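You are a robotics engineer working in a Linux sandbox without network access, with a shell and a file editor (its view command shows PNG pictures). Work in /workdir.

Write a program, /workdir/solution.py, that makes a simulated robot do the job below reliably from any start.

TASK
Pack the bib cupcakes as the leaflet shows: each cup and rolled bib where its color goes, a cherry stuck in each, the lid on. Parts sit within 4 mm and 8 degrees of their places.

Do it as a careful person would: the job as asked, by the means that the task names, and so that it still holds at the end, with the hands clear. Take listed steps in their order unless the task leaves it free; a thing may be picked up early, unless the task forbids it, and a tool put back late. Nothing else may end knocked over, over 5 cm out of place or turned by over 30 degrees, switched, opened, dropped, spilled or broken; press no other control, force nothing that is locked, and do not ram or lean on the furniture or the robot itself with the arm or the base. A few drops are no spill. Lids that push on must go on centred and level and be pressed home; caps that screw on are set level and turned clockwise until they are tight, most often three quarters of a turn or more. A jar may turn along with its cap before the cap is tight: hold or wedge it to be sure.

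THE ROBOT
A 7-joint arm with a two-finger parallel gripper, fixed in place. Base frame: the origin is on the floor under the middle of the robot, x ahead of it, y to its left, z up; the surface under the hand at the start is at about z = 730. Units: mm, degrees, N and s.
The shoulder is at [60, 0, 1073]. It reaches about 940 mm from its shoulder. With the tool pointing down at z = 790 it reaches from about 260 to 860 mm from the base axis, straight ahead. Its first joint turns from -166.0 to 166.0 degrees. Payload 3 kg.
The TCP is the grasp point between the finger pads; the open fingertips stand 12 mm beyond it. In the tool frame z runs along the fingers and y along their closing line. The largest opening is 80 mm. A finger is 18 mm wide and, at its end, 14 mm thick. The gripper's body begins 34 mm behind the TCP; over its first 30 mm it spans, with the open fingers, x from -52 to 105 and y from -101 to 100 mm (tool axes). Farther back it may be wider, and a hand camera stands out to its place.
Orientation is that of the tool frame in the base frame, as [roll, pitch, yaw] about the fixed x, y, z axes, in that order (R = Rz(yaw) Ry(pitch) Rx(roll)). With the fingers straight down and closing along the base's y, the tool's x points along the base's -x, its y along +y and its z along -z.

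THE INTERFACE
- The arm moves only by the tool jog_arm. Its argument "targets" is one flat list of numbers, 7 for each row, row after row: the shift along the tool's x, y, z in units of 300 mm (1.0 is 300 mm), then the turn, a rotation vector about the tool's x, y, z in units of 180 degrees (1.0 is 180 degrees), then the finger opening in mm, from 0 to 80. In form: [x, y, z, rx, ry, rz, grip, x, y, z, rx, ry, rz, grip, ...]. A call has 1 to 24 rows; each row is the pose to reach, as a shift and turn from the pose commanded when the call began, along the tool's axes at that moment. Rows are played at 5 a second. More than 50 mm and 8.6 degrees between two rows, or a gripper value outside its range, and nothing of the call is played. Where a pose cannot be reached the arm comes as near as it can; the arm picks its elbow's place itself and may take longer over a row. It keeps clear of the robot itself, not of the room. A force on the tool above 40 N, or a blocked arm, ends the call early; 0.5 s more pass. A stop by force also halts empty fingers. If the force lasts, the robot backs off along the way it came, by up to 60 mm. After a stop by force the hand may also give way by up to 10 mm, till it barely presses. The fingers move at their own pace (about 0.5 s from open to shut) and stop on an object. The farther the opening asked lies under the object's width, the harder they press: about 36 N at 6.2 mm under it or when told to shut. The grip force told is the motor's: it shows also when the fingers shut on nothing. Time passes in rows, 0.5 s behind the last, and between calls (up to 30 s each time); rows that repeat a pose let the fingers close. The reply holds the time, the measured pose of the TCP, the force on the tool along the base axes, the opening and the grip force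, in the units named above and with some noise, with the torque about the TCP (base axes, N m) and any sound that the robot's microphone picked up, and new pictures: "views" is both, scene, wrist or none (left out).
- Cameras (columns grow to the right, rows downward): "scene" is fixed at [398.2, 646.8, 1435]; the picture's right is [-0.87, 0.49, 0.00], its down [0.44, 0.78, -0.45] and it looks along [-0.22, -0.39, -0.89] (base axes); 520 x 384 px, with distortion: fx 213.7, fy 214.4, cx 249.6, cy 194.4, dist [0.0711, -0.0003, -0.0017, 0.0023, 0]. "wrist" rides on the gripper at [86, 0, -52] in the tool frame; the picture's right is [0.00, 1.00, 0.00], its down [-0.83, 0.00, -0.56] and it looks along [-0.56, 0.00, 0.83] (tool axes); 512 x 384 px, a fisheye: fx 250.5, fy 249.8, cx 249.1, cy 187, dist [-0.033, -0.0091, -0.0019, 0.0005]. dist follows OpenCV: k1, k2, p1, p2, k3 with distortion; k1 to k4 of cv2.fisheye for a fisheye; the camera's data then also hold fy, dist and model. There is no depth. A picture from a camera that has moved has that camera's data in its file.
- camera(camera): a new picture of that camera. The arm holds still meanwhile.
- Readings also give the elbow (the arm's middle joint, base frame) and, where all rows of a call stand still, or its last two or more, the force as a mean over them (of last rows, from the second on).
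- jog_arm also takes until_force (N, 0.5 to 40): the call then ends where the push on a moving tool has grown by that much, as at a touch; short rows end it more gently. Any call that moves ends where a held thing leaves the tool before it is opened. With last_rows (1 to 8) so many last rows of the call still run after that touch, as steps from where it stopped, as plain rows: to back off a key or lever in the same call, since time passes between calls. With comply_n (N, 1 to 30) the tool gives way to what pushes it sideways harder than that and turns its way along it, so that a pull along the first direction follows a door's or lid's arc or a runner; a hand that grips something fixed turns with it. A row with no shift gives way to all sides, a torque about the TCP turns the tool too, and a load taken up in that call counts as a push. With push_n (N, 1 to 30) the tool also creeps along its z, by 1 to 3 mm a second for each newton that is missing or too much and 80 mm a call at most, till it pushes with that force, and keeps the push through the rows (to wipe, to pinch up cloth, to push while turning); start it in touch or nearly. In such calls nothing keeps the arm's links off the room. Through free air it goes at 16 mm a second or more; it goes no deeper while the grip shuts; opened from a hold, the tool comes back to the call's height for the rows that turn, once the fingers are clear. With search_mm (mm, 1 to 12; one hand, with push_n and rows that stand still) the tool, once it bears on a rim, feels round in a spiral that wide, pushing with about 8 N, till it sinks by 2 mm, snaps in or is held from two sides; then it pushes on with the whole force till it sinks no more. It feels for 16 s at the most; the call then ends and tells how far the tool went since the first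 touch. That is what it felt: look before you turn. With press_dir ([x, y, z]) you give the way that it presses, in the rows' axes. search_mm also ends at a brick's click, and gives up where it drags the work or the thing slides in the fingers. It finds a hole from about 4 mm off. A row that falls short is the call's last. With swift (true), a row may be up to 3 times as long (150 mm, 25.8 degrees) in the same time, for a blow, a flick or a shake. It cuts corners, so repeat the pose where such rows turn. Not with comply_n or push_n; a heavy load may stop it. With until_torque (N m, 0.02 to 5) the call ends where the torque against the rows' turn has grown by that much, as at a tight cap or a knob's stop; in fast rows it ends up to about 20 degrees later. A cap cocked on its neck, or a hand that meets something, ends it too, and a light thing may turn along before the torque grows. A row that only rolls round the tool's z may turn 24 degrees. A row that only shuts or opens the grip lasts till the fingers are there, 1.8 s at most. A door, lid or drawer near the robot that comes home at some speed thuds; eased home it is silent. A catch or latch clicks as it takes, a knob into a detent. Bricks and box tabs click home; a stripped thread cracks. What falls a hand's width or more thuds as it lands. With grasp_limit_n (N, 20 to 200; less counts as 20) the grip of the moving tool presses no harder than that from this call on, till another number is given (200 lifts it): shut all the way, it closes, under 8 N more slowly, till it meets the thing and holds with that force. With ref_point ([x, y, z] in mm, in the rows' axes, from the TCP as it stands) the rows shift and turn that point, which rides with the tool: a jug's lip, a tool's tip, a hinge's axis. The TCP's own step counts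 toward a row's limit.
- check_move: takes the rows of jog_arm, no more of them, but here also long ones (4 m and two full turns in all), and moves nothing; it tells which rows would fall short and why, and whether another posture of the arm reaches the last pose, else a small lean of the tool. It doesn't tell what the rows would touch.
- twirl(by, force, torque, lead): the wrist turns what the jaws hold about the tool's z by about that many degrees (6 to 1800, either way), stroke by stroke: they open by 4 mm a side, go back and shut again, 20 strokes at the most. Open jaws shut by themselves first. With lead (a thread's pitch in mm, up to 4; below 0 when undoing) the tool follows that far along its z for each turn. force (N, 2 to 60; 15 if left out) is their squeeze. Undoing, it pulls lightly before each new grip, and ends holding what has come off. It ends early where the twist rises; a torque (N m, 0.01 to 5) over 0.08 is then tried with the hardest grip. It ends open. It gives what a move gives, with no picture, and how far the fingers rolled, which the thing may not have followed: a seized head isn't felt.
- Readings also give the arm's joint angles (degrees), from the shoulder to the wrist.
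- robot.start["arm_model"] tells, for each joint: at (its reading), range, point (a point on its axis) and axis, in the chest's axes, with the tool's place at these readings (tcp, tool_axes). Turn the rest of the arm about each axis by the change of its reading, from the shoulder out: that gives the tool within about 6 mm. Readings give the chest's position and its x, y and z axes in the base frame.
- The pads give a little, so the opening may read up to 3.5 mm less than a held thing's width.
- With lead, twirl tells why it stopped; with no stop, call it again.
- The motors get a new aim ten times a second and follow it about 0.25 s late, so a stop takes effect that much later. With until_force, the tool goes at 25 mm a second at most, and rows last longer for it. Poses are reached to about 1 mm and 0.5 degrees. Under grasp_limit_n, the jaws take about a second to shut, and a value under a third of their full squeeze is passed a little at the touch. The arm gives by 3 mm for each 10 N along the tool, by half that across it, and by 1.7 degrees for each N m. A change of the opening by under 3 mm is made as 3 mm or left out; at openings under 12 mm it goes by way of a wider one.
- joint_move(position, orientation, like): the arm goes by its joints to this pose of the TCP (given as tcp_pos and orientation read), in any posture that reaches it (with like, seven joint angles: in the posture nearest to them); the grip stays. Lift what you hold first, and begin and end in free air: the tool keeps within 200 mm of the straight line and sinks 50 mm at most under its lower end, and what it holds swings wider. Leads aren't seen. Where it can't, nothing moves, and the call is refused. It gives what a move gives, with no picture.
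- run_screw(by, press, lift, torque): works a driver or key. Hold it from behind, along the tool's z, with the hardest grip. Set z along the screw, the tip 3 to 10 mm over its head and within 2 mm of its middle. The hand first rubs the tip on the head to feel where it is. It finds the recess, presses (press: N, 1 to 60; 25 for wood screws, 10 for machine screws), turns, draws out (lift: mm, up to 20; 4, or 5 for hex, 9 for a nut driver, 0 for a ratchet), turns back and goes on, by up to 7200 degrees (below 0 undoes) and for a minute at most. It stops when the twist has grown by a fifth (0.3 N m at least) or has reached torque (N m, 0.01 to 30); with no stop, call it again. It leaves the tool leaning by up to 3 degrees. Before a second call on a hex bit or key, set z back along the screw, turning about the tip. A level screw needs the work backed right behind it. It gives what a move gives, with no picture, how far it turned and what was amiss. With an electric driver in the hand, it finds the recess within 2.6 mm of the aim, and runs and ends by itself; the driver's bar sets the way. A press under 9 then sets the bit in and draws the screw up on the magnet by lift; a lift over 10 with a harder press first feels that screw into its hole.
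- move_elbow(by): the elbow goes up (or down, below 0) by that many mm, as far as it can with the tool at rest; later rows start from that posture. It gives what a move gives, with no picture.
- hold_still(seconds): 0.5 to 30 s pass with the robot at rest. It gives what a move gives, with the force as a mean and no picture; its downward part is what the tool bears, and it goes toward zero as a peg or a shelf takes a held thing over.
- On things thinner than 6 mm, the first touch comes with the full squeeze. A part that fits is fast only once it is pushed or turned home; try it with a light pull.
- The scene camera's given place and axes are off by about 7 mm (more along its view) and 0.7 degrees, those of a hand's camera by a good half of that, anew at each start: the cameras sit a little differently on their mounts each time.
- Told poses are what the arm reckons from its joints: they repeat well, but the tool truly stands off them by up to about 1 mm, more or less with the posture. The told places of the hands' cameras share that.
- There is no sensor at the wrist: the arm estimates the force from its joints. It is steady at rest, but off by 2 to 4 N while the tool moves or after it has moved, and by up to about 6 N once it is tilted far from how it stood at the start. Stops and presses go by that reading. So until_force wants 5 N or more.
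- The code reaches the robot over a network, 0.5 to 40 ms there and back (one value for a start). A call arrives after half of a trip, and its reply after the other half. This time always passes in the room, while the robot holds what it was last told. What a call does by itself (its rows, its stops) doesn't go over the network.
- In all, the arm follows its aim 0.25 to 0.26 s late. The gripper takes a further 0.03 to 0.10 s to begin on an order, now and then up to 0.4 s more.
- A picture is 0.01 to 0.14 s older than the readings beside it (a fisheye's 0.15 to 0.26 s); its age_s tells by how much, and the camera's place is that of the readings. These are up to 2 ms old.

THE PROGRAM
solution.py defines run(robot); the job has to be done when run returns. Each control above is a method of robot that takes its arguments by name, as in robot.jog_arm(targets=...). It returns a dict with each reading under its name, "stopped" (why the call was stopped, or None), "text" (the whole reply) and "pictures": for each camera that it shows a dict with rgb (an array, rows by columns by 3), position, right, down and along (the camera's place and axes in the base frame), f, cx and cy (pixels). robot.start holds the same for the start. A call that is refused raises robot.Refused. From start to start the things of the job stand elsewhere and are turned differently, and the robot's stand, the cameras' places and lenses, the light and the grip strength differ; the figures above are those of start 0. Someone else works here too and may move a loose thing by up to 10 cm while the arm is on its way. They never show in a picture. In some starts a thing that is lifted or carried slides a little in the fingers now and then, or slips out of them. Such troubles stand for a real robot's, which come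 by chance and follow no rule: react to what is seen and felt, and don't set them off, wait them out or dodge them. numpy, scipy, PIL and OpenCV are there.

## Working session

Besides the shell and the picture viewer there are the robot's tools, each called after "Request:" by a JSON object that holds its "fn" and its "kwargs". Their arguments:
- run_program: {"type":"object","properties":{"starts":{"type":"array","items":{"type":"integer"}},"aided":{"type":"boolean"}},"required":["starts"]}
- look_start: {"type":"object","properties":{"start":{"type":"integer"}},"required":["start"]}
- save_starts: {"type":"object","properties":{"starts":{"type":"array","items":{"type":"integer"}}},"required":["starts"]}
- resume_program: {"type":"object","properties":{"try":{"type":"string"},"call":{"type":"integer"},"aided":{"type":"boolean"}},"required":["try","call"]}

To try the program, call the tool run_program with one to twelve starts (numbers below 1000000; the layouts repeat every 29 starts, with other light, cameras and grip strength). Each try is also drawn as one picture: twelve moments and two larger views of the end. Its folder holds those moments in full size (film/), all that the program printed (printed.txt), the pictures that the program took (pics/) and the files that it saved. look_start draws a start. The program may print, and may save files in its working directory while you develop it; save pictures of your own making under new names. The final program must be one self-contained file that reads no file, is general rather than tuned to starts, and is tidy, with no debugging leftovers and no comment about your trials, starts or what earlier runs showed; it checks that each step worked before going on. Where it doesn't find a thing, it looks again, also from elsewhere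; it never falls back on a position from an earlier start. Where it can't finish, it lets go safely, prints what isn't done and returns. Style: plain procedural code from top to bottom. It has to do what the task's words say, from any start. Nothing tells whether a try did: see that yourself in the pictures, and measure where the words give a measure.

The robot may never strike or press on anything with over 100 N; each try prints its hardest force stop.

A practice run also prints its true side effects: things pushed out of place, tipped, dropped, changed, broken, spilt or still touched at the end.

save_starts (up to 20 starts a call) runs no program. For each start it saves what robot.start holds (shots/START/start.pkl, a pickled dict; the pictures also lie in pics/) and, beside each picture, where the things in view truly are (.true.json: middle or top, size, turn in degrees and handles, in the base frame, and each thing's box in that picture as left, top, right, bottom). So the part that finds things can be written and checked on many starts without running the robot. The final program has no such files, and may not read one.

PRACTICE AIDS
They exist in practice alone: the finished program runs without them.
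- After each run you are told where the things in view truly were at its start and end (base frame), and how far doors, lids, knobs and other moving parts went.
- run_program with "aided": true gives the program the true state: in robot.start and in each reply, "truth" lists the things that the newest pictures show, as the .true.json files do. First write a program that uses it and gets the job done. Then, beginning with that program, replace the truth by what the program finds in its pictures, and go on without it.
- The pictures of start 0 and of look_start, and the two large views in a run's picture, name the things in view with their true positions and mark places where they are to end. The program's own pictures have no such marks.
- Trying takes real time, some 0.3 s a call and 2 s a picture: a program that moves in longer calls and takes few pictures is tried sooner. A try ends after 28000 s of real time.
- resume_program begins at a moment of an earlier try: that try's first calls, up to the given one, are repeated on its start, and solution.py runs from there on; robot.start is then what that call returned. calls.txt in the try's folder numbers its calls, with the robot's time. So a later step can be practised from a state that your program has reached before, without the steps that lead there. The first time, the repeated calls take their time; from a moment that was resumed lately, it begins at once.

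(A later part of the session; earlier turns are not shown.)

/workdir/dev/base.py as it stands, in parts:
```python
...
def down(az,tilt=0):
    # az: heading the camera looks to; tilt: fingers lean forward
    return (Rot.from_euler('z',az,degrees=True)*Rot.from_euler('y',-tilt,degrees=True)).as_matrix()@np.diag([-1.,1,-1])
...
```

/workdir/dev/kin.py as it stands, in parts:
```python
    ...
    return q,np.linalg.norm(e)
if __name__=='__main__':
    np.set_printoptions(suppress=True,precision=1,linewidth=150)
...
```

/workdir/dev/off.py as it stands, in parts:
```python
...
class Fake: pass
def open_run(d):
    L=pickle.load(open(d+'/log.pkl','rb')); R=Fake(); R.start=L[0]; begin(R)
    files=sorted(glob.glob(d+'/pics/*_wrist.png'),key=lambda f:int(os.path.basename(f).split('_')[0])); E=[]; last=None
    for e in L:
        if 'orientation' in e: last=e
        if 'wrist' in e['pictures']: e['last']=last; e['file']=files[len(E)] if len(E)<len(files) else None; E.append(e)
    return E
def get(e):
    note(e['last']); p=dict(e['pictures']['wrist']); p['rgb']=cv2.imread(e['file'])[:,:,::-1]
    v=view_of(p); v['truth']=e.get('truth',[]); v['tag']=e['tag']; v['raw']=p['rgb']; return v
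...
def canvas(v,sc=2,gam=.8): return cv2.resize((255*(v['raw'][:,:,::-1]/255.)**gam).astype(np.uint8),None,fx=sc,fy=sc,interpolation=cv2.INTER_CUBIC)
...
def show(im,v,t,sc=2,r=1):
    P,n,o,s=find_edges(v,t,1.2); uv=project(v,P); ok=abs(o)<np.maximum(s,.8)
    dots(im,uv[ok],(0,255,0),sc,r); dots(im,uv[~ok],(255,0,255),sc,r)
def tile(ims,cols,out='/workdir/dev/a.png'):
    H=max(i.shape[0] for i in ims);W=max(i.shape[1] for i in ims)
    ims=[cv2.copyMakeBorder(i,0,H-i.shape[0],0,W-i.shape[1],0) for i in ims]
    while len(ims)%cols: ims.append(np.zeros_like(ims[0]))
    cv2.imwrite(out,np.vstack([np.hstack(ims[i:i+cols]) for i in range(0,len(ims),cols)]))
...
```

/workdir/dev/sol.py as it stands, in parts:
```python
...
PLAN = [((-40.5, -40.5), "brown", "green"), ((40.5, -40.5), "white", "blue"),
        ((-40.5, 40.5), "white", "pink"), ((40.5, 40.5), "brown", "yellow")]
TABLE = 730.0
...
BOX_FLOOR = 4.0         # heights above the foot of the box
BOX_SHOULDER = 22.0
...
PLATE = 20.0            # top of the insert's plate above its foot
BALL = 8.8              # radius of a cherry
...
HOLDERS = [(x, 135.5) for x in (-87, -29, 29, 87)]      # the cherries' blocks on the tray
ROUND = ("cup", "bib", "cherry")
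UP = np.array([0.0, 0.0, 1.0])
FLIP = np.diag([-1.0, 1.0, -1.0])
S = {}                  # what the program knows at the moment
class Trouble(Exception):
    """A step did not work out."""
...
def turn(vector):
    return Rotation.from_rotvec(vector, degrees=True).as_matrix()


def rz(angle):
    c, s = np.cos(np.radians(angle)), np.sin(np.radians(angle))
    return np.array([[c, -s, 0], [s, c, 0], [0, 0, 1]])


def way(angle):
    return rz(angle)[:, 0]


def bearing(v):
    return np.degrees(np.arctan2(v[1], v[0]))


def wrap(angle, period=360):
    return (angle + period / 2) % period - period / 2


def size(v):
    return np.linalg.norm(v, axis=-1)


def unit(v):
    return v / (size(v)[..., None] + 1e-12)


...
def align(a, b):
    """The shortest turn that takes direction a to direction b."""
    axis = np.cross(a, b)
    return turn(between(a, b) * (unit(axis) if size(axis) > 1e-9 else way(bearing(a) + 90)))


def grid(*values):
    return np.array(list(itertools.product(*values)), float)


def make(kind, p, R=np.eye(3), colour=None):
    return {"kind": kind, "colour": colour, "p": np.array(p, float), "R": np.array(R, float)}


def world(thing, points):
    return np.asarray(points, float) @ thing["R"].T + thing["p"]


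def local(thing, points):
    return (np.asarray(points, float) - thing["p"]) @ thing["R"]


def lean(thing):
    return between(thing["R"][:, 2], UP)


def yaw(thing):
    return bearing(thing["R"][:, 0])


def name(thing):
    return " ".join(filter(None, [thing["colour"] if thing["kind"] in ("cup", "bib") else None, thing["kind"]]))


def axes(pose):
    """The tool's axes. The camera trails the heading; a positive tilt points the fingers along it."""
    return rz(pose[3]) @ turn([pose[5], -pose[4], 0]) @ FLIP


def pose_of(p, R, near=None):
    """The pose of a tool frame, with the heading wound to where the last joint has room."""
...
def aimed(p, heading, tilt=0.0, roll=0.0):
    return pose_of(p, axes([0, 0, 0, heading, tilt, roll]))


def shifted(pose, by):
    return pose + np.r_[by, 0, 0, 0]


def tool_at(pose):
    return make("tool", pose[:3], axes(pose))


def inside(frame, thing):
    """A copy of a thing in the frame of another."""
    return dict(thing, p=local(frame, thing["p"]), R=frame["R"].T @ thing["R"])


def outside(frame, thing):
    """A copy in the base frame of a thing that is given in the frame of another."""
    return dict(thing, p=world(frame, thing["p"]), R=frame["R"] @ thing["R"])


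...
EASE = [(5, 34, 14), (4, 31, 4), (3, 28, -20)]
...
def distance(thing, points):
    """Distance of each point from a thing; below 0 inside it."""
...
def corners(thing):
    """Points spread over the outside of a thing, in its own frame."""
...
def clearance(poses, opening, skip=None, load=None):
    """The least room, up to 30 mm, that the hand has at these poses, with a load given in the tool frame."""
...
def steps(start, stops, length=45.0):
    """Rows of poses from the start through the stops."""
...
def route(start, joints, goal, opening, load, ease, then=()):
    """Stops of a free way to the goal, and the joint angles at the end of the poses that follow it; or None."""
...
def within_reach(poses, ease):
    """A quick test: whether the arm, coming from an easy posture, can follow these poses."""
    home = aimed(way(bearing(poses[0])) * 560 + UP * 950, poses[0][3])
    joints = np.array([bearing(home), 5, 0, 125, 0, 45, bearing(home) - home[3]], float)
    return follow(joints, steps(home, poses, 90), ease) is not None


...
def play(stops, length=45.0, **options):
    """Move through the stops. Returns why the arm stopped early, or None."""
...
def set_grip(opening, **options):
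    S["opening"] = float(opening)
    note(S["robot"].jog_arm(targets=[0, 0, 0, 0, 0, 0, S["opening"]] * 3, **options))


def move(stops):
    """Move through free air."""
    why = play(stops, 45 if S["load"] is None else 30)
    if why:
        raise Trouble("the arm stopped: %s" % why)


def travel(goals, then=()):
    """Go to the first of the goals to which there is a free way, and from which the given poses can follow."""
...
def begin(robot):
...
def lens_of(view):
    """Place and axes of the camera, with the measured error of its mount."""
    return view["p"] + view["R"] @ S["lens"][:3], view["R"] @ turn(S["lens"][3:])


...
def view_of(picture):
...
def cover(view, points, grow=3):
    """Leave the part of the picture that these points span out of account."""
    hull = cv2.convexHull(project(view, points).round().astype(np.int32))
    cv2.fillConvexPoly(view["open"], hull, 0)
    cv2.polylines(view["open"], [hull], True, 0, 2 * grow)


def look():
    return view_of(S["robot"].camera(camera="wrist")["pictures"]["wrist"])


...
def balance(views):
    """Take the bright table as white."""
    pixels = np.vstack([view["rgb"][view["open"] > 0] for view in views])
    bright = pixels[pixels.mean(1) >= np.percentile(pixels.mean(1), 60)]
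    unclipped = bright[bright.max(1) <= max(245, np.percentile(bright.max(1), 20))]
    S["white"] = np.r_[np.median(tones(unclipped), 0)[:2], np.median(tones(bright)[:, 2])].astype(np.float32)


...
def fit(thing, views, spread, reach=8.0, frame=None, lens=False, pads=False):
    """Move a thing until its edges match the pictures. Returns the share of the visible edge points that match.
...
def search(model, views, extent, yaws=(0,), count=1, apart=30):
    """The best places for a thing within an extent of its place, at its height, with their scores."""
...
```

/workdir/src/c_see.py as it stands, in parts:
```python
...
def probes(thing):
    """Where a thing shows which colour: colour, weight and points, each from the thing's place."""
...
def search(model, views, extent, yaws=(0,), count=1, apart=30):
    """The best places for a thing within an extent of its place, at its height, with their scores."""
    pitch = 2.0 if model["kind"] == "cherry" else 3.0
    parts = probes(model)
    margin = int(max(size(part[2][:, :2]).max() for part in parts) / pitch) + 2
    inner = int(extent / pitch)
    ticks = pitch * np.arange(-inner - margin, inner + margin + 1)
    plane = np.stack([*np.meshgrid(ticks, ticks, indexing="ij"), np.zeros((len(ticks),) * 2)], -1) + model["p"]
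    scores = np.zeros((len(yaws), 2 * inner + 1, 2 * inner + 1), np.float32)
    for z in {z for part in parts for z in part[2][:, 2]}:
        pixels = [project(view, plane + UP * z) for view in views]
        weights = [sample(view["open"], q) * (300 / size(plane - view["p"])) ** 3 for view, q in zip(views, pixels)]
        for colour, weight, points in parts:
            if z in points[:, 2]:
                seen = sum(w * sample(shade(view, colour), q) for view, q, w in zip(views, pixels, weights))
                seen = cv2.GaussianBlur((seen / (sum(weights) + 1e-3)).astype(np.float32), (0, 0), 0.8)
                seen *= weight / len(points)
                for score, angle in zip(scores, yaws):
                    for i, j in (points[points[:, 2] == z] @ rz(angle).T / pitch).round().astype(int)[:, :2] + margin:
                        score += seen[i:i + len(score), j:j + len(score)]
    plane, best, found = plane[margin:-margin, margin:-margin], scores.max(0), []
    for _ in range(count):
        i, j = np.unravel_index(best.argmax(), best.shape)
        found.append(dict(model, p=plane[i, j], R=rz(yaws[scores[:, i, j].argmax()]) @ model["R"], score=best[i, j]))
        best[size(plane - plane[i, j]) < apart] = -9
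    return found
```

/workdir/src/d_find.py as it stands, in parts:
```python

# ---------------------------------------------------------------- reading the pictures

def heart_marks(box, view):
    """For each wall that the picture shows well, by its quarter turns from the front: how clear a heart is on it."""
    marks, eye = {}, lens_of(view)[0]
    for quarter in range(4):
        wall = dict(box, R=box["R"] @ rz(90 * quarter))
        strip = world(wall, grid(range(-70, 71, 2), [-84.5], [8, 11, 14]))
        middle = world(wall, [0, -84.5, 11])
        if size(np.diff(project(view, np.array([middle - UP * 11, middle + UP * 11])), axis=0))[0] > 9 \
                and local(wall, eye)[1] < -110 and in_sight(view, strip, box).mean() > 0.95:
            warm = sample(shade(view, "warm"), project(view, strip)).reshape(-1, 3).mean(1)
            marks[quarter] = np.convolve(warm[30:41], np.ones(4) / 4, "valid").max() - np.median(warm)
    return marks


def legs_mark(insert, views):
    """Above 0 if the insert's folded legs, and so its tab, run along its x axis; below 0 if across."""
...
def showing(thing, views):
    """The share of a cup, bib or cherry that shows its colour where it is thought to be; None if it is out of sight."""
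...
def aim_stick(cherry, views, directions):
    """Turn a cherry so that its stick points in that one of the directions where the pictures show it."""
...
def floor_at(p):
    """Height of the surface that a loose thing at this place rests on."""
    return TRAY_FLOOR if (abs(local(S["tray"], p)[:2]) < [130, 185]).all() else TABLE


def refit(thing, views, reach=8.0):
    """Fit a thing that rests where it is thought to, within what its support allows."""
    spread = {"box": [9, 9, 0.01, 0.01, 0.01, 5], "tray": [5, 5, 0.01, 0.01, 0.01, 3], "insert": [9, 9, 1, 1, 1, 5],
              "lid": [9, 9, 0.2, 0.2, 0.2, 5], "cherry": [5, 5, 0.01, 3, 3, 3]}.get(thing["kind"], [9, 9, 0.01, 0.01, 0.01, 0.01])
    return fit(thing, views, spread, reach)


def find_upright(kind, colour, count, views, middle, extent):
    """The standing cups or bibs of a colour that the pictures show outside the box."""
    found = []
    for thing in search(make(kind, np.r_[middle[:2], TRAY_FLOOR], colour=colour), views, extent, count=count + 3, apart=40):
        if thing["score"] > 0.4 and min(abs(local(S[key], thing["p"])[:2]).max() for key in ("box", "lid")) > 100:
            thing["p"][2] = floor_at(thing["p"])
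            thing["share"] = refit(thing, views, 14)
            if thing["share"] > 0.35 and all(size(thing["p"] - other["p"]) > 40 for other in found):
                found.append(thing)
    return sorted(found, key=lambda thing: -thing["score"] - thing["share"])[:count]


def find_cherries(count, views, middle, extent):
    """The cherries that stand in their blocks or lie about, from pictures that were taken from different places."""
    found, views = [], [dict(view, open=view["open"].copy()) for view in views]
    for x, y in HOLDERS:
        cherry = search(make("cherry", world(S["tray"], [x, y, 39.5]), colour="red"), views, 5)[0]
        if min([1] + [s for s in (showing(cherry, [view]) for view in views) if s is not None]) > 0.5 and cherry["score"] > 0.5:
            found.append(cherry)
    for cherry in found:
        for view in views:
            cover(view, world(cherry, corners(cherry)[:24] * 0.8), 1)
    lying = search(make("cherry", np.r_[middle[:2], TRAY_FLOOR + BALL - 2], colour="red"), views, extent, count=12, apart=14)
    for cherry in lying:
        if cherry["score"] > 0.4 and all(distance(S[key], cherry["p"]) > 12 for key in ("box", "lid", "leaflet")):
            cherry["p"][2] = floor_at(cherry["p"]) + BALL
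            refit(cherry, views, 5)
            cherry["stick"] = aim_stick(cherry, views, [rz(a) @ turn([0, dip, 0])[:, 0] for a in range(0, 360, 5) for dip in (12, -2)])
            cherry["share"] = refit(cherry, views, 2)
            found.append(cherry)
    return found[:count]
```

```bash
cd /workdir && python - <<'EOF'
d=open('src/d_find.py').read()
d=d.replace('''            thing["p"][2] = floor_at(thing["p"])
            thing["share"] = refit(thing, views, 14)
            if thing["share"] > 0.35 and all(size(thing["p"] - other["p"]) > 40 for other in found):
                found.append(thing)
''','''            thing["p"][2] = floor_at(thing["p"])
            tries = [dict(thing, p=thing["p"] + shift) for shift in ([0, 0, 0], *(9 * way(a) for a in (0, 120, 240)))]
            thing = max((dict(each, share=refit(each, views, 12), p=each["p"]) for each in tries), key=lambda t: t["share"])
            if thing["share"] > 0.35 and all(size(thing["p"] - other["p"]) > 40 for other in found):
                found.append(thing)
''')
d=d.replace('''            thing = max((dict(each, share=refit(each, views, 12), p=each["p"]) for each in tries), key=lambda t: t["share"])
''','''            for each in tries:
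                each["share"] = refit(each, views, 12)
            thing = max(tries, key=lambda each: each["share"])
''')
d=d.replace('''            cherry["stick"] = aim_stick(cherry, views, [rz(a) @ turn([0, dip, 0])[:, 0] for a in range(0, 360, 5) for dip in (12, -2)])
            cherry["share"] = refit(cherry, views, 2)
''','''            aim_stick(cherry, views, LYING)
''')
d=d.replace('''def heart_marks(''','''LYING = [rz(angle) @ turn([0, 12, 0])[:, 0] for angle in range(0, 360, 4)]      # ways of a stick that rests on its tip


def heart_marks(''')
d=d.replace("reading the pictures\n\nLYING","reading the pictures\n\nLYING")
d+='''

# ---------------------------------------------------------------- looking round

def overlook(p, height, ahead=0.27, turns=(0, 35, -35, 70)):
    """Poses from which the camera sees a place well, the best first."""
    poses = [aimed(p, bearing(p) + angle, tilt) for angle in turns for tilt in (0, -10, 10, -20, 20, 30)]
    return [shifted(pose, axes(pose) @ [ahead * height, 0, -height]) for pose in poses]


def visit(poses):
    """A picture from the first of these poses that the arm gets to, as a list: empty if it gets to none."""
    if not travel(poses):
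        return []
    view = look()
    if S["load"] is not None and S["load"]["kind"] != "lid":
        cover(view, world(outside(view["tool"], S["load"]), corners(S["load"])))
    return [view]


def keep(thing):
    """Enter the only thing of its kind."""
    S["things"] = [other for other in S["things"] if other["kind"] != thing["kind"]] + [thing]
    S[thing["kind"]] = thing


def forget(thing):
    S["things"] = [other for other in S["things"] if other is not thing]


def glance(angle):
    return visit([aimed(way(angle) * 450 + UP * 1060, angle)])


def find_large(kind, views):
    """The best match for the tray, insert, lid or leaflet round the box."""
    box = S["box"]["p"]
    if kind == "leaflet":
        model = make(kind, box + way(bearing(box)) * 220, turn([58, 0, 0]))
        return search(model, views, 220, bearing(box) - 90 + np.arange(-45, 46, 3))[0]
    if kind == "tray":
        return search(make(kind, box), views, 500, range(0, 360, 4))[0]
    return search(make(kind, box + UP * 5), views, 560, range(0, 90, 4))[0]


def survey():
    """Look over the table from high up until the box and what stands round it are found."""
    start = bearing(S["pose"])
    angles, views, boxes, wanted = [], [], [], [start]
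    while wanted and len(angles) < 10:
        angles.append(wanted[0])
        views += glance(wanted[0])
        balance(views)
        boxes += search(make("box", way(wanted[0]) * 650 + UP * TABLE), views[-1:], 520, range(0, 90, 5))
        box = max(boxes, key=lambda thing: thing["score"])
        wanted = [bearing(box["p"]) + angle for angle in (0, -27, 27) if box["score"] > 0.7]
        wanted += [start + angle for angle in (45, -45, 90, -90) if box["score"] < 0.85]
        wanted = [angle for angle in wanted if min(abs(angle - np.array(angles))) > 10]
    keep(search(make("box", box["p"]), views, 60, range(0, 90, 2))[0])
    for kind, least in ("tray", 1.0), ("insert", 0.5), ("lid", 0.45), ("leaflet", 0.85):
        thing = find_large(kind, views)
        for angle in -50, 50, -75, 75:
            if thing["score"] < least:
                views += glance(bearing(box["p"]) + angle)
                thing = find_large(kind, views)
        if thing["score"] < least and kind != "leaflet":
            raise Trouble("the %s was not found" % kind)
        keep(thing)
    return views


def calibrate(far):
    """Measure how the hand's camera sits on its mount, from pictures of the insert from all round."""
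    insert, near = S["insert"], []
    for angle, tilt in (-90, -25), (0, 0), (90, 0):
        heading = bearing(insert["p"]) + angle
        near += visit([aimed(insert["p"] + UP * up + way(heading) * tilt / 2.5, heading + more, tilt)
                       for more in (0, -20, 20) for up in (115, 140, 165)])
    fit(insert, far + near, [20, 20, 10, 3, 3, 10], 12, lens=True)
    share = fit(insert, far + near, [20, 20, 10, 3, 3, 10], 4, lens=True, pads=True)
    if share < 0.85 or len(near) < 2:
        S["lens"] = np.zeros(6)
        raise Trouble("the pictures of the insert do not agree")
    S["calibrated"] = True
    if legs_mark(insert, far + near) < 0:
        insert["R"] = insert["R"] @ rz(90)
    for kind, turns in ("box", range(-6, 7)), ("tray", range(-6, 7)), ("lid", range(-6, 7)), ("leaflet", range(-6, 7, 2)):
        keep(search(S[kind], far, 25, turns)[0])


def move_box(box):
    """Enter the box's new place; what is packed goes with it."""
    for thing in S["things"]:
        if thing.get("packed"):
            thing.update(outside(box, inside(S["box"], thing)))
    S["box"].update(box)


def track_box(views, reach=6.0):
    """Measure the box again where it was. Returns whether it is there."""
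    box = dict(S["box"])
    found = bool(views) and refit(box, views, reach) > 0.4
    if found:
        move_box(box)
    return found


def find_box():
    """Look for the box round its last place, from more and more sides."""
    old, views = dict(S["box"]), []
    for aside in 0, 170, -170:
        views += visit(overlook(old["p"] + way(bearing(old["p"]) + 90) * aside, 280))
        move_box(search(old, views, 160, range(-44, 45, 2))[0] if views else old)
        if S["box"].get("score", 0) > 0.7 and track_box(views):
            return
    move_box(old)
    raise Trouble("the box was not found")


def find_front():
    """Look at the walls of the box until the heart shows, and turn the box's frame to that wall."""
    box, plain = S["box"], []
    for quarter in sorted(range(4), key=lambda q: abs(wrap(yaw(box) + 90 * q + 60 - bearing(box["p"])))):
        heading = yaw(box) + 90 * quarter + 90
        views = visit([aimed(box["p"] + UP * 120 - way(heading) * back, heading, tilt)
                       for back, tilt in ((70, 0), (70, -12), (55, -12), (55, -25), (30, -25))])
        if views and not track_box(views, 10):
            find_box()
            raise Trouble("the box has moved")
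        mark = heart_marks(box, views[0]).get(quarter) if views else None
        if mark is not None and mark > 0.12:
            box["R"] = box["R"] @ rz(90 * quarter)
            return
        plain += [quarter] * (mark is not None and mark < 0.05)
    if len(plain) != 3:
        raise Trouble("the heart on the box was not found")
    box["R"] = box["R"] @ rz(90 * (6 - sum(plain)))


def missing(kind, colour):
    """How many things of a kind and colour are not packed yet."""
    total = {"cup": 2, "bib": 1, "cherry": 4}[kind]
    return total - sum(bool(t.get("packed")) and (t["kind"], t["colour"]) == (kind, colour) for t in S["things"])


def read_tray(kind, colour):
    """Look over the tray afresh and enter what is on it. Returns the loose things of one kind and colour."""
    views = []
    for angle, ahead, height in (0, 0.27, 225), (70, 0.1, 215), (-45, 0.27, 260), (140, 0.2, 300):
        views += visit(overlook(S["tray"]["p"] + UP * 5, height, ahead, [angle, angle * 0.7 + 15]))
        if len(views) < (2 if kind == "cherry" else 1):
            continue
        tray = search(S["tray"], views, 130, range(-30, 31, 2))[0]
        if tray["score"] > 1 and refit(tray, views) > 0.3:
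            keep(tray)
        S["things"] = [thing for thing in S["things"] if thing["kind"] not in ROUND or thing.get("packed")]
        middle, complete = S["tray"]["p"], True
        for sort in [("bib", bib) for _, _, bib in PLAN] + [("cup", "brown"), ("cup", "white")]:
            found = find_upright(*sort, missing(*sort), views, middle, 290) if missing(*sort) else []
            complete &= len(found) == missing(*sort)
            S["things"] += found
        if kind == "cherry":
            S["things"] += find_cherries(missing(kind, colour), views, middle, 290)
        else:
            S["things"] += [make("cherry", world(S["tray"], [x, y, 39.5]), colour="red") for x, y in HOLDERS]
        found = [t for t in S["things"] if (t["kind"], t["colour"]) == (kind, colour) and not t.get("packed")]
        if found and (complete or len(views) > 1):
            return found
    raise Trouble("no %s %s was found" % (colour, kind))
'''
open('src/d_find.py','w').write(d)
EOF
cat > src/e_job.py <<'EOF'

# ---------------------------------------------------------------- taking and setting down

# For each kind: openings to take it with, grip force, widths that show it is held, opening that lets it go,
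# and how far over its seat it is looked at.
HANDLING = {
    "insert": {"openings": [34], "force": 200, "widths": (0.8, 4.5), "release": 20, "hover": 42},
    "cup": {"openings": [74, 66], "force": 20, "widths": (47, 57), "release": 58, "hover": 44},
    "bib": {"openings": [68, 58], "force": 20, "widths": (40, 50), "release": 55, "hover": 44},
    "cherry": {"openings": [34, 26], "force": 20, "widths": (13, 19), "release": 28, "hover": 38},
    "lid": {"openings": [40], "force": 200, "widths": (14, 20), "release": 34, "hover": 66},
}
BACK = 62.0             # how far before a grip the hand stops to look
LIFT = 85.0


def grips(thing, tilts):
    """Poses in which the hand can take a thing, each with a cost."""
    kind = thing["kind"]
    if kind in ("insert", "lid"):
        height, step = (PLATE + 15, 180) if kind == "insert" else (99.8, 90)
        return [(abs(tilt) / 10, pose_of(world(thing, UP * height), thing["R"] @ axes([0, 0, 0, heading, tilt, 0])))
                for tilt in tilts for heading in range(0, 360, step)]
    if lean(thing) < 45:
        height = {"cup": 38.5, "bib": 47.5, "cherry": 2}[kind]
        return [(abs(tilt) / 10, aimed(world(thing, UP * height), heading, tilt)) for tilt in tilts for heading in range(0, 360, 15)]
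    options = []
    for tilt in tilts:
        tips = 12.3 * np.cos(np.radians(tilt)) + 9 * abs(np.sin(np.radians(tilt)))
        for angle in (0, -12, 12, -24, 24) if tilt else (0, -20, 20, -40, 40, 180, 160, 200, 140, 220):
            pose = aimed(thing["p"] + UP * (tips + 1.6 - BALL), bearing(thing["R"][:, 2]) + angle, tilt)
            options.append((abs(tilt - tilts[0]) / 8 + abs(wrap(angle, 180)) / 12, pose))
    return options


def in_hand(thing, pose):
    """A thing in the frame of the tool; a round one is turned about its axis to face as the tool does."""
    load = inside(tool_at(pose), thing)
    if load["kind"] in ROUND:
        load["R"] = align(-UP, load["R"][:, 2]) @ FLIP
    return load


def seat_pose(load, goal):
    R = goal["R"] @ load["R"].T
    return pose_of(goal["p"] - R @ load["p"], R)


def tightness(room):
    return 0.3 * max(0, 10 - room)


def plan_drop(load, goals, start, joints, ease):
    """The number of the best of the goals that the arm can bring its load to; None if there is none."""
    how, options = HANDLING[load["kind"]], []
    for number, goal in enumerate(goals):
        seat = seat_pose(load, goal)
        room = clearance([seat], how["release"])
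        if room > 0:
            options.append((tightness(room) * 3 + abs(seat[3] - start[3]) / 200, number, seat))
    for _, number, seat in sorted(options, key=lambda option: option[0]):
        hover = shifted(seat, UP * how["hover"])
        if within_reach([hover, seat], ease) and route(start, joints, hover, how["widths"][1], load, ease, [seat]):
            return number
    return None


def before(grip):
    return shifted(grip, -BACK * axes(grip)[:, 2])


def plan_grip(thing, tilts, goals, eases=EASE):
    """The best grip and opening from which the thing can be brought to one of the goals; None if there is none."""
    options = []
    for cost, grip in grips(thing, tilts):
        for number, opening in enumerate(HANDLING[thing["kind"]]["openings"]):
            room = clearance(steps(before(grip), [grip], 21), opening, skip=thing)
            if room > 1.5:
                options.append((cost + number + tightness(room) + abs(grip[3] - S["pose"][3]) / 100, grip, opening))
            if room > 7:
                break
    for ease in eases:
        for _, grip, opening in sorted(options, key=lambda option: option[0]):
            lifted = shifted(grip, UP * LIFT)
            if within_reach([before(grip), grip, lifted], ease):
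                found = route(S["pose"], S["joints"], before(grip), opening, None, ease, [grip, lifted])
                forget(thing)
                number = found and plan_drop(in_hand(thing, grip), goals, lifted, found[1], ease)
                S["things"].append(thing)
                if number is not None:
                    return grip, opening
    return None


def check_near(thing, view):
    """Measure a thing again from close by, and make sure that its neighbours are where they were."""
    if thing["kind"] == "cherry":
        thing["p"] = search(dict(thing, R=np.eye(3)), [view], 12)[0]["p"]
    share = refit(thing, [view], 8)
    if share < 0.4 or (thing["kind"] in ROUND and (showing(thing, [view]) or 0) < 0.5):
        raise Trouble("the %s is not where it was" % name(thing))
    for other in S["things"]:
        if other["kind"] in ("cup", "bib") and not other.get("packed") and size(other["p"] - thing["p"]) < 170:
            seen = showing(other, [view])
            if seen is not None and seen < 0.25:
                raise Trouble("the %s has moved" % name(other))


def take(thing, tilts, goals):
    """Go to a thing, look at it once more, grip it and lift it."""
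    how, looked = HANDLING[thing["kind"]], None
    for _ in range(5):
        found = plan_grip(thing, tilts, goals)
        if found is None:
            raise Trouble("no way to take the %s" % name(thing))
        grip, S["opening"] = found
        if looked is not None and size(before(grip)[:3] - looked[:3]) < 7 and abs(grip - looked)[3:].max() < 7:
            break
        if not travel([before(grip)], [grip]):
            raise Trouble("no way to the %s" % name(thing))
        looked = S["pose"]
        check_near(thing, look())
    else:
        raise Trouble("the %s does not stay in its place" % name(thing))
    move([before(grip)])
    if play([shifted(grip, -12 * axes(grip)[:, 2])], 20, until_force=7) or play([grip], 2, until_force=6):
        if size(S["pose"][:3] - grip[:3]) > 2.5:
            play([before(grip)])
            raise Trouble("the hand met something on its way to the %s" % name(thing))
    set_grip(0, grasp_limit_n=how["force"])
    if not how["widths"][0] < S["width"] < how["widths"][1]:
        set_grip(found[1])
        play([before(grip)])
        raise Trouble("the grip on the %s failed" % name(thing))
    forget(thing)
    S["load"] = in_hand(thing, S["pose"])
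    S["load"]["p"][1] = 0
    play([shifted(S["pose"], UP * 16)], 4)
    move([shifted(grip, UP * LIFT)])


def holding():
    low, high = HANDLING[S["load"]["kind"]]["widths"]
    return low < S["width"] < high


def measure_load():
    """Look how the load sits in the hand. Returns the picture, for what it shows beside the load."""
    view, load = look(), S["load"]
    held = outside(view["tool"], load)
    spread = {"cherry": [2, 0.5, 2, 4, 2, 4], "insert": [3, 0.5, 3, 1, 4, 1], "lid": [2, 0.5, 2, 1, 3, 1]}
    share = fit(held, [view], spread.get(load["kind"], [2, 0.3, 3, 1, 4, 0.01]), 4, view["tool"])
    if share > 0.35:
        S["load"] = in_hand(held, S["pose"])
    if load["kind"] != "lid":
        cover(view, world(held, corners(held)))
    return view


def bring(goals_now):
    """Carry the load over its goal, look again at both and lower it until it sits."""
    kind, number = S["load"]["kind"], None
    how = HANDLING[kind]
    for attempt in range(6):
        if not holding():
            raise Trouble("the %s has slipped out of the hand" % name(S["load"]))
        for ease in EASE:
            number = plan_drop(S["load"], goals_now(), S["pose"], S["joints"], ease) if number is None else number
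        if number is None:
            raise Trouble("no way to set the %s down" % name(S["load"]))
        seat = seat_pose(S["load"], goals_now()[number])
        if not travel([shifted(seat, UP * how["hover"])], [seat]):
            raise Trouble("no way to carry the %s" % name(S["load"]))
        view = measure_load()
        if not track_box([view], 5) and kind != "insert":
            find_box()
            number = None
            continue
        if kind == "cup":
            fit(S["insert"], [view], [2, 2, 0.01, 0.01, 0.01, 1], 3)
        goal, old = goals_now()[number], seat
        seat = seat_pose(S["load"], goal)
        if size(seat[:3] - old[:3]) > 5:
            continue
        move([shifted(seat, UP * how["hover"])])
        play([shifted(seat, -UP * (3 if kind in ("insert", "lid") else 0.5))], max(2, how["hover"] / 21), until_force=6)
        if S["pose"][2] < seat[2] + 2.5 and holding():
            return goal
        move([shifted(seat, UP * how["hover"])])
    raise Trouble("the %s does not go into its place" % name(S["load"]))


def let_go(goal, packed):
    """Open the fingers and draw the hand up. Returns the thing that was set down."""
    load, S["load"] = S["load"], None
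    set_grip(HANDLING[load["kind"]]["release"])
    play([shifted(S["pose"], UP * 16)], 4)
    move([shifted(S["pose"], UP * 35)])
    S["things"].append(dict(load, p=goal["p"], R=goal["R"], packed=packed))
    return S["things"][-1]


def inspect():
    """A picture of the box from above, which is measured again in it."""
    S["opening"] = 80.0
    box = S["box"]
    nearest = np.clip(S["pose"][3] - bearing(box["p"]), -30, 110)
    views = visit(overlook(box["p"] + UP * 60, 95, 0, [nearest, 45, 0]))
    if not track_box(views):
        find_box()
        views = visit(overlook(box["p"] + UP * 60, 95, 0))
    return views


def confirm(thing, goal):
    """Make sure that a thing that was set down sits in its place."""
    goal = inside(S["box"], goal)
    views = inspect()
    share = refit(thing, views, 4)
    off = size(local(S["box"], thing["p"]) - goal["p"])
    if share < 0.3 or off > 3.8:
        raise Trouble("the %s is not in its place" % name(thing))


# ---------------------------------------------------------------- the steps of the leaflet

def turned(frame, p, step):
    """The places of a thing at a point of a frame, turned in steps about the upright."""
    return [make("goal", world(frame, p), rz(yaw(frame) + angle)) for angle in range(0, 360, step)]


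def pack_insert():
    def goals():
        return turned(S["box"], UP * BOX_FLOOR, 180)
    inspect()
    take(S["insert"], [0, -10, -20, 10], goals())
    goal = bring(goals)
    S["insert"] = let_go(goal, True)
    confirm(S["insert"], goal)


def hole(place):
    """The middle of the insert's hole at a place in the box, on the floor of the box."""
    holes = world(S["insert"], grid([-40.5, 40.5], [-40.5, 40.5], [0]))
    return np.r_[local(S["box"], holes[size(holes - world(S["box"], [*place, 0])).argmin()])[:2], BOX_FLOOR]


def pack_round(kind, colour, place):
    def goals():
        return turned(S["box"], hole(place) + UP * (3 if kind == "bib" else 0), 15)
    thing = min(read_tray(kind, colour), key=lambda thing: abs(size(thing["p"][:2]) - 620))
    take(thing, [0, -8, -16, 8, 16], goals())
    goal = bring(goals)
    confirm(let_go(goal, True), goal)


def measure_stick(cherry):
    """Find which way the stick of a lying cherry points, from both of its sides."""
    planes = []
    for angles in (90, 60, 120), (-90, -60, -120), (0,), (180,):
        headings = [bearing(cherry["R"][:, 2]) + angle - bearing(cherry["p"]) for angle in angles]
        for view in visit(overlook(cherry["p"], 70, 0, headings)) if len(planes) < 2 else []:
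            cherry["p"] = search(dict(cherry, R=np.eye(3)), [view], 12)[0]["p"]
            refit(cherry, [view], 3)
            if aim_stick(cherry, [view], LYING) < 0.2 or refit(cherry, [view], 2) < 0.5:
                raise Trouble("the cherry is not where it was")
            planes.append(unit(np.cross(lens_of(view)[0] - cherry["p"], cherry["R"][:, 2])))
    if len(planes) == 2 and size(np.cross(*planes)) > 0.3:
        axis = unit(np.cross(*planes))
        cherry["R"] = align(UP, axis * np.sign(axis @ cherry["R"][:, 2]))


def lay_out(cherry):
    """Lay a cherry on a free part of the tray, with its stick towards the robot."""
    others = [thing for thing in S["things"] if thing is not cherry]
    spots = [p for p in world(S["tray"], grid(range(-60, 61, 20), range(-120, 61, 20), [5 + BALL]))
             if min(distance(thing, p) for thing in others) > 50]
    spot = min(spots, key=lambda p: abs(size(p[:2]) - 600) + abs(local(S["tray"], p)[0]))
    goals = [make("goal", spot, rz(bearing(spot) + angle - bearing(cherry["R"][:, 2])) @ cherry["R"]) for angle in (0, 25, 50)]
    level = [dict(goal, R=align(goal["R"][:, 2], goal["R"][:, 2]) @ goal["R"]) for goal in goals]
    take(cherry, [0], level)


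def pack_cherry(place):
    bib = min((t for t in S["things"] if t["kind"] == "bib" and t.get("packed")),
              key=lambda t: size(t["p"] - world(S["box"], [*place, 0])))

    def goals():
        return turned(S["box"], local(S["box"], bib["p"]) + UP * 66.7, 15)
    cherry = min(read_tray("cherry", "red"), key=lambda thing: lean(thing) > 45)
    tilts = [0, -15, 15, -30]
    if lean(cherry) > 45:
        tilts = [-39, -45, -33, -51]
        measure_stick(cherry)
    take(cherry, tilts, goals())
    goal = bring(goals)
    confirm(let_go(goal, True), goal)


def pack_lid():
    def goals():
        return turned(S["box"], UP * BOX_SHOULDER, 90)
    take(S["lid"], [0, 8, 14, 20, 25, 30, -10], goals())
    goal = bring(goals)
    play([shifted(S["pose"], -UP * 4)], 1, until_force=6)
    S["lid"] = let_go(goal, True)
    confirm(S["lid"], goal)


def run(robot):
    begin(robot)
    try:
        calibrate(survey())
        find_front()
        pack_insert()
        for place, cup, _ in PLAN:
            pack_round("cup", cup, place)
        for place, _, bib in PLAN:
            pack_round("bib", bib, place)
        for place, _, _ in PLAN:
            pack_cherry(place)
        pack_lid()
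        print("The box is packed.")
    except Trouble as trouble:
        print("Not done:", trouble)
EOF
```

```text
(no output)
```

```bash
cd /workdir && python - <<'EOF'
e=open('src/e_job.py').read()
i=e.index('def lay_out'); j=e.index('def pack_cherry')
e=e[:i]+'''def lay_out(cherry):
    """Lay a cherry on a free part of the tray, with its stick towards the robot."""
    take(cherry, [0, -12, -24], None)
    load, pose = S["load"], S["pose"]
    spots = [p for p in world(S["tray"], grid(range(-60, 61, 20), range(-120, 61, 20), [5 + BALL]))
             if min(distance(thing, p) for thing in S["things"]) > 50]
    spots.sort(key=lambda p: abs(size(p[:2]) - 620) + abs(local(S["tray"], p)[0]))
    for spot, angle in itertools.product(spots[:4], (20, 45, -5, 70)):
        R = rz(bearing(spot) + angle - bearing(outside(tool_at(pose), load)["R"][:, 2])) @ axes(pose)
        seat = pose_of(spot - R @ load["p"], R)
        if travel([shifted(seat, UP * 40)], [seat]):
            play([seat], 2, until_force=6)
            let_go(outside(tool_at(seat), load), False)
            return
    raise Trouble("no place to lay the cherry down")


'''+e[j:]
e=e.replace('''    cherry = min(read_tray("cherry", "red"), key=lambda thing: lean(thing) > 45)
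    tilts = [0, -15, 15, -30]
    if lean(cherry) > 45:
        tilts = [-39, -45, -33, -51]
        measure_stick(cherry)
    take(cherry, tilts, goals())
''','''    cherry = min(read_tray("cherry", "red"), key=lambda thing: lean(thing) > 45)
    tilts = [0, -15, 15, -30]
    if lean(cherry) > 45:
        tilts = [-39, -45, -33, -51]
        measure_stick(cherry)
        if plan_grip(cherry, tilts, goals(), EASE[:2]) is None:
            lay_out(cherry)
            cherry = S["things"][-1]
            measure_stick(cherry)
    take(cherry, tilts, goals())
''')
e=e.replace('''                forget(thing)
                number = found and plan_drop(in_hand(thing, grip), goals, lifted, found[1], ease)
                S["things"].append(thing)
                if number is not None:
''','''                forget(thing)
                works = found and (not goals or plan_drop(in_hand(thing, grip), goals, lifted, found[1], ease) is not None)
                S["things"].append(thing)
                if works:
''')
open('src/e_job.py','w').write(e)
EOF
cat > dev/hook.py <<'EOF'


# ---------------- dev: recording and tracing
import pickle, time, copy, traceback
np.set_printoptions(suppress=True, precision=1, linewidth=170)
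KIND={'cupcake box':'box','card insert':'insert','clear lid':'lid','baking cup':'cup','rolled bib':'bib','felt cherry pick':'cherry','bib tray':'tray'}
class Rec:
    def __init__(s, robot):
        s.r = robot; s.start = robot.start; s.Refused = robot.Refused; s.log = []; s.n = 0; s.pic = 0; s.stack = []
        s.truth = robot.start.get('truth', []); s.add('start', {}, robot.start); s.out = open('trace.txt', 'w')
    def add(s, call, kw, rep):
        e = {k: v for k, v in rep.items() if k not in ('pictures', 'text')}
        e['n'] = s.n; e['call'] = call; e['tag'] = '/'.join(s.stack); e['kw'] = {k: v for k, v in kw.items() if k != 'targets'}
        e['text'] = [l for l in rep['text'].split('\n') if l.split(':')[0] not in rep]
        e['pictures'] = {c: {k: v for k, v in p.items() if k != 'rgb'} for c, p in (rep.get('pictures') or {}).items()}
        if e['pictures'] and 'truth' in rep: s.truth = rep['truth']
        if e['pictures'] and s.n: s.pic += 1
        if s.n: e['S'] = copy.deepcopy({k: v for k, v in S.items() if k not in ('robot', 'arm')})
        s.log.append(e)
        if rep.get('stopped'): say('STOP', rep['stopped'][:70], np.array(rep['tcp_pos']), 'F', np.array(rep['wrist_force']), 'w', rep['gripper_width'])
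        for k in rep:
            if 'sound' in k: say('SOUND', rep[k])
    def __getattr__(s, call):
        def f(**kw):
            rep = getattr(s.r, call)(**kw); s.n += 1; s.add(call, kw, rep); return rep
        return f
def say(*a):
    R = S['robot']; print('c%d p%d %s:' % (R.n, R.pic, '/'.join(R.stack[-2:])), *a, file=R.out, flush=True)
def versus(t):
    mid = world(t, UP * {'box':18,'insert':24,'lid':48,'cup':19,'bib':28,'tray':9,'cherry':-12.7}.get(t['kind'], 0))
    T = [x for x in S['robot'].truth if KIND.get(x['name']) == t['kind']]
    if not T: return 'at %s lean %.0f' % (t['p'], lean(t))
    x = min(T, key=lambda x: size(mid - x['centre'])); out = 'err %s' % (mid - x['centre'])
    if t['kind'] in ('box', 'insert', 'lid', 'tray'): out += ' yaw %.1f' % wrap(yaw(t) - x['yaw'], 90)
    if t['kind'] == 'cherry' and x['tilt'] > 45: out += ' dir %.0f' % wrap(bearing(-t['R'][:, 2]) - x['yaw'] - 90)
    return out + ' lean %.1f/%d' % (lean(t), x['tilt'])
def trace(fname):
    f = globals()[fname]
    def g(*a, **k):
        R = S['robot']; R.stack.append(fname); t0 = time.process_time()
        try: r = f(*a, **k)
        except Trouble as e:
            if not getattr(e, 'said', 0): say('TROUBLE', e); e.said = 1
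            raise
        finally: R.stack.pop()
        if fname == 'take': say('took', name(S['load']), 'pose', S['pose'].round(), 'w', S['width'], 'j', S['joints'].round())
        if fname == 'bring': say('seated', 'pose', S['pose'], 'dz %.1f' % (S['pose'][2] - seat_pose(S['load'], r)[2]), 'F', S['force'], 'j', S['joints'].round())
        if fname == 'measure_load': say('load', S['load']['p'], S['load']['R'][:, 2].round(2).tolist(), 'w', S['width'])
        if fname == 'measure_stick': say('stick', versus(a[0]))
        if fname == 'calibrate': say('lens', S['lens'].round(2).tolist(), [(t['kind'], round(float(t.get('score', 0)), 2)) for t in S['things']])
        if fname == 'plan_grip' and (r is None or time.process_time() - t0 > 3): say('plan', r, '%.1fs' % (time.process_time() - t0))
        if fname == 'read_tray': say('tray', [(name(t), round(float(t.get('share', t.get('score', 0))), 2)) for t in S['things'] if t['kind'] in ROUND and 'score' in t and not t.get('packed')])
        return r
    globals()[fname] = g
for _n in '''survey calibrate find_front find_box inspect read_tray take check_near plan_grip bring measure_load let_go confirm measure_stick lay_out
  pack_insert pack_round pack_cherry pack_lid'''.split():
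    if _n in globals(): trace(_n)
_fit = fit
def fit(t, *a, **k):
    q = _fit(t, *a, **k)
    if 'read_tray' not in S['robot'].stack: say('fit', name(t), '%.2f' % q, versus(t))
    return q
_run = run
def run(robot):
    R = Rec(robot); S['robot'] = R
    try: _run(R)
    except Exception: say(traceback.format_exc()); raise
    finally: pickle.dump(R.log, open('log.pkl', 'wb'))
EOF
cat > dev/mk.sh <<'EOF'
#!/bin/bash
# mk.sh [clean]: build solution.py from src (with the dev hook unless "clean")
cd /workdir; if [ "$1" = clean ]; then cat src/*.py > solution.py; else cat src/*.py dev/hook.py > solution.py; fi; python -m pyflakes solution.py 2>/dev/null | head; python -c "import ast;ast.parse(open('/workdir/solution.py').read())"; wc -l solution.py
EOF
chmod +x dev/mk.sh; dev/mk.sh
```

```text
1378 solution.py
```

Request:
{"fn": "run_program", "kwargs": {"starts": [64], "aided": true}}

```text
start 64: the program ran to its end; ended at 33 s after 20 calls; force stops 0; side effects: none; picture: runs/013_start64/film.png
truly, at the start (base frame, mm): cupcake box middle [281.0, 506.0, 748.0], turned 133.0 degrees; card insert middle [30.0, 619.0, 759.0], turned -45.0 degrees; clear lid middle [166.0, 756.0, 783.0], turned -45.0 degrees; baking cup middle [519.0, 424.0, 754.0], turned 38.0 degrees; rolled bib middle [557.0, 345.0, 763.0], turned -45.0 degrees; felt cherry pick middle [582.0, 268.0, 741.0], turned 170.0 degrees; baking cup middle [470.0, 177.0, 754.0], turned -124.0 degrees; rolled bib middle [389.0, 314.0, 763.0], turned -156.0 degrees; felt cherry pick middle [596.0, 423.0, 757.0], turned -45.0 degrees; baking cup middle [502.0, 291.0, 754.0], turned -114.0 degrees; rolled bib middle [351.0, 254.0, 763.0], turned 49.0 degrees; felt cherry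 pick middle [637.0, 382.0, 757.0], turned -45.0 degrees; baking cup middle [624.0, 309.0, 754.0], turned -146.0 degrees; rolled bib middle [549.0, 220.0, 763.0], turned 165.0 degrees; felt cherry pick middle [678.0, 341.0, 757.0], turned -45.0 degrees; bib tray middle [520.0, 308.0, 739.0], turned -45.0 degrees
truly, at the end (base frame, mm): cupcake box middle [281.0, 506.0, 748.0], turned 133.0 degrees; card insert middle [30.0, 619.0, 759.0], turned -45.0 degrees; clear lid middle [166.0, 756.0, 783.0], turned -45.0 degrees; baking cup middle [519.0, 424.0, 754.0], turned 38.0 degrees; rolled bib middle [557.0, 345.0, 763.0], turned -45.0 degrees; felt cherry pick middle [582.0, 268.0, 741.0], turned 170.0 degrees; baking cup middle [470.0, 177.0, 754.0], turned -124.0 degrees; rolled bib middle [389.0, 314.0, 763.0], turned -156.0 degrees; felt cherry pick middle [596.0, 423.0, 757.0], turned -45.0 degrees; baking cup middle [502.0, 291.0, 754.0], turned -114.0 degrees; rolled bib middle [351.0, 254.0, 763.0], turned 49.0 degrees; felt cherry pick middle [637.0, 382.0, 757.0], turned -45.0 degrees; baking cup middle [624.0, 309.0, 754.0], turned -146.0 degrees; rolled bib middle [549.0, 220.0, 763.0], turned 165.0 degrees; felt cherry pick middle [678.0, 341.0, 757.0], turned -45.0 degrees; bib tray middle [520.0, 308.0, 739.0], turned -45.0 degrees
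Not done: the box was not found
```

```bash
cd /workdir && wc -l src/* && cat runs/013_start64/trace.txt && cat > dev/lg.py <<'EOF'
# load a traced run: E=load(dir); v=at(E,picture number) restores S as it was and gives the view
from off import *
import copy
def load(d):
    d=glob.glob('/workdir/runs/%s*'%d)[0] if not d.startswith('/') else d
    L=pickle.load(open(d+'/log.pkl','rb')); R=Fake(); R.start=L[0]; begin(R)
    files=sorted(glob.glob(d+'/pics/*_wrist.png'),key=lambda f:int(os.path.basename(f).split('_')[0]))
    E=[e for e in L if 'wrist' in e['pictures']]
    files=files[-len(E):] if len(files)>=len(E) else [None]*(len(E)-len(files))+files
    for e,f in zip(E,files): e['file']=f
    return E
def at(E,i):
    e=E[i]; S.update(copy.deepcopy(e['S'])); p=dict(e['pictures']['wrist']); p['rgb']=cv2.imread(e['file'])[:,:,::-1]
    v=view_of(p); v['truth']=e.get('truth',[]); v['tag']=e['tag']; v['raw']=p['rgb']; return v
if __name__=='__main__':
    # lg.py run cols scale overlay pics...
    E=load(sys.argv[1]); sc=float(sys.argv[3]); ims=[]
    for i in map(int,sys.argv[5:]):
        v=at(E,i); im=canvas(v,sc)
        if int(sys.argv[4]) and 'white' in S:
            for t in S['things']+([outside(v['tool'],S['load'])] if S['load'] else []):
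                if t['kind']!='leaflet' and size(t['p']-v['p'])<330: show(im,v,t,sc,int(sc>1.5))
        im=im[::-1,::-1].copy(); cv2.putText(im,'%d %s'%(i,v['tag'].split('/')[-1]),(3,14),0,.5,(0,255,255),1); ims.append(im)
    tile(ims,int(sys.argv[2]))
EOF
ls runs/013_start64/pics
```

```text
  140 src/a_head.py
  210 src/b_move.py
  354 src/c_see.py
  271 src/d_find.py
  335 src/e_job.py
 1310 total
c12 p6 calibrate: fit insert 0.96 err [-0.6  0.5 -1. ] yaw 0.5 lean 0.2/0
c12 p6 calibrate: fit insert 0.96 err [-0.6  0.6  0.1] yaw 0.5 lean 0.1/0
c12 p6 : lens [-1.99, 3.07, 0.39, -0.07, 0.51, 0.12] [('insert', 0.88), ('box', 0.38), ('tray', 0.64), ('lid', 0.26), ('leaflet', 1.44)]
c14 p7 find_front: fit box 0.18 err [  3.2 -13.8  -0. ] yaw -5.2 lean 0.0/0
c16 p8 find_front/find_box: fit box 0.11 err [-0.6  0.4  0. ] yaw 41.9 lean 0.0/0
c18 p9 find_front/find_box: fit box 0.11 err [-0.8  0.5  0. ] yaw 43.7 lean 0.0/0
c20 p10 find_front/find_box: fit box 0.11 err [-0.5  0.4  0. ] yaw 41.2 lean 0.0/0
c20 p10 find_front/find_box: TROUBLE the box was not found
000_scene.json
000_scene.png
000_wrist.json
000_wrist.png
002_wrist.json
002_wrist.png
004_wrist.json
004_wrist.png
007_wrist.json
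007_wrist.png
010_wrist.json
010_wrist.png
012_wrist.json
012_wrist.png
015_wrist.json
015_wrist.png
017_wrist.json
017_wrist.png
020_wrist.json
020_wrist.png
022_wrist.json
022_wrist.png
024_wrist.json
024_wrist.png
```

```bash
cd /workdir && python - <<'EOF'
c=open('src/c_see.py').read()
c=c.replace('''    parts = probes(model)
    margin''','''    parts = probes(model)
    own = yaw(model) if model["kind"] in ("box", "insert", "lid", "tray") else 0
    margin''')
c=c.replace('''@ rz(angle).T / pitch).round()''','''@ rz(own + angle).T / pitch).round()''')
open('src/c_see.py','w').write(c)
EOF
dev/mk.sh
```

```text
1379 solution.py
```

Request:
{"fn": "run_program", "kwargs": {"starts": [64], "aided": true}}

```text
start 64: the program crashed; ended at 24 s after 14 calls; force stops 0; side effects: none; picture: runs/014_start64/film.png
truly, at the start (base frame, mm): cupcake box middle [281.0, 506.0, 748.0], turned 133.0 degrees; card insert middle [30.0, 619.0, 759.0], turned -45.0 degrees; clear lid middle [166.0, 756.0, 783.0], turned -45.0 degrees; baking cup middle [519.0, 424.0, 754.0], turned 38.0 degrees; rolled bib middle [557.0, 345.0, 763.0], turned -45.0 degrees; felt cherry pick middle [582.0, 268.0, 741.0], turned 170.0 degrees; baking cup middle [470.0, 177.0, 754.0], turned -124.0 degrees; rolled bib middle [389.0, 314.0, 763.0], turned -156.0 degrees; felt cherry pick middle [596.0, 423.0, 757.0], turned -45.0 degrees; baking cup middle [502.0, 291.0, 754.0], turned -114.0 degrees; rolled bib middle [351.0, 254.0, 763.0], turned 49.0 degrees; felt cherry pick middle [637.0, 382.0, 757.0], turned -45.0 degrees; baking cup middle [624.0, 309.0, 754.0], turned -146.0 degrees; rolled bib middle [549.0, 220.0, 763.0], turned 165.0 degrees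; felt cherry pick middle [678.0, 341.0, 757.0], turned -45.0 degrees; bib tray middle [520.0, 308.0, 739.0], turned -45.0 degrees
truly, at the end (base frame, mm): cupcake box middle [281.0, 506.0, 748.0], turned 133.0 degrees; card insert middle [30.0, 619.0, 759.0], turned -45.0 degrees; clear lid middle [166.0, 756.0, 783.0], turned -45.0 degrees; baking cup middle [519.0, 424.0, 754.0], turned 38.0 degrees; rolled bib middle [557.0, 345.0, 763.0], turned -45.0 degrees; felt cherry pick middle [582.0, 268.0, 741.0], turned 170.0 degrees; rolled bib middle [389.0, 314.0, 763.0], turned -156.0 degrees; felt cherry pick middle [596.0, 423.0, 757.0], turned -45.0 degrees; baking cup middle [502.0, 291.0, 754.0], turned -114.0 degrees; rolled bib middle [351.0, 254.0, 763.0], turned 49.0 degrees; felt cherry pick middle [637.0, 382.0, 757.0], turned -45.0 degrees; baking cup middle [624.0, 309.0, 754.0], turned -146.0 degrees; felt cherry pick middle [678.0, 341.0, 757.0], turned -45.0 degrees; bib tray middle [520.0, 308.0, 739.0], turned -45.0 degrees; bib cupcake leaflet middle [513.0, 732.0, 863.0], turned -45.0 degrees; lid tray middle [100.0, 689.0, 736.0], turned -45.0 degrees
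Traceback (most recent call last):
  File "solution.py", line 1377, in run
    try: _run(R)
         ~~~~^^^
  File "solution.py", line 1300, in run
    find_front()
    ~~~~~~~~~~^^
  File "solution.py", line 1352, in g
    try: r = f(*a, **k)
             ~^^^^^^^^^
  File "solution.py", line 941, in find_front
    plain += [quarter] * (mark is not None and mark < 0.05)
             ~~~~~~~~~~^~~~~~~~~~~~~~~~~~~~~~~~~~~~~~~~~~~~
TypeError: can't multiply sequence by non-int of type 'numpy.bool'
```

```bash
cd /workdir && python - <<'EOF'
c=open('src/d_find.py').read()
c=c.replace('''        plain += [quarter] * (mark is not None and mark < 0.05)
''','''        if mark is not None and mark < 0.05:
            plain.append(quarter)
''')
open('src/d_find.py','w').write(c)
EOF
dev/mk.sh
```

```text
1380 solution.py
```

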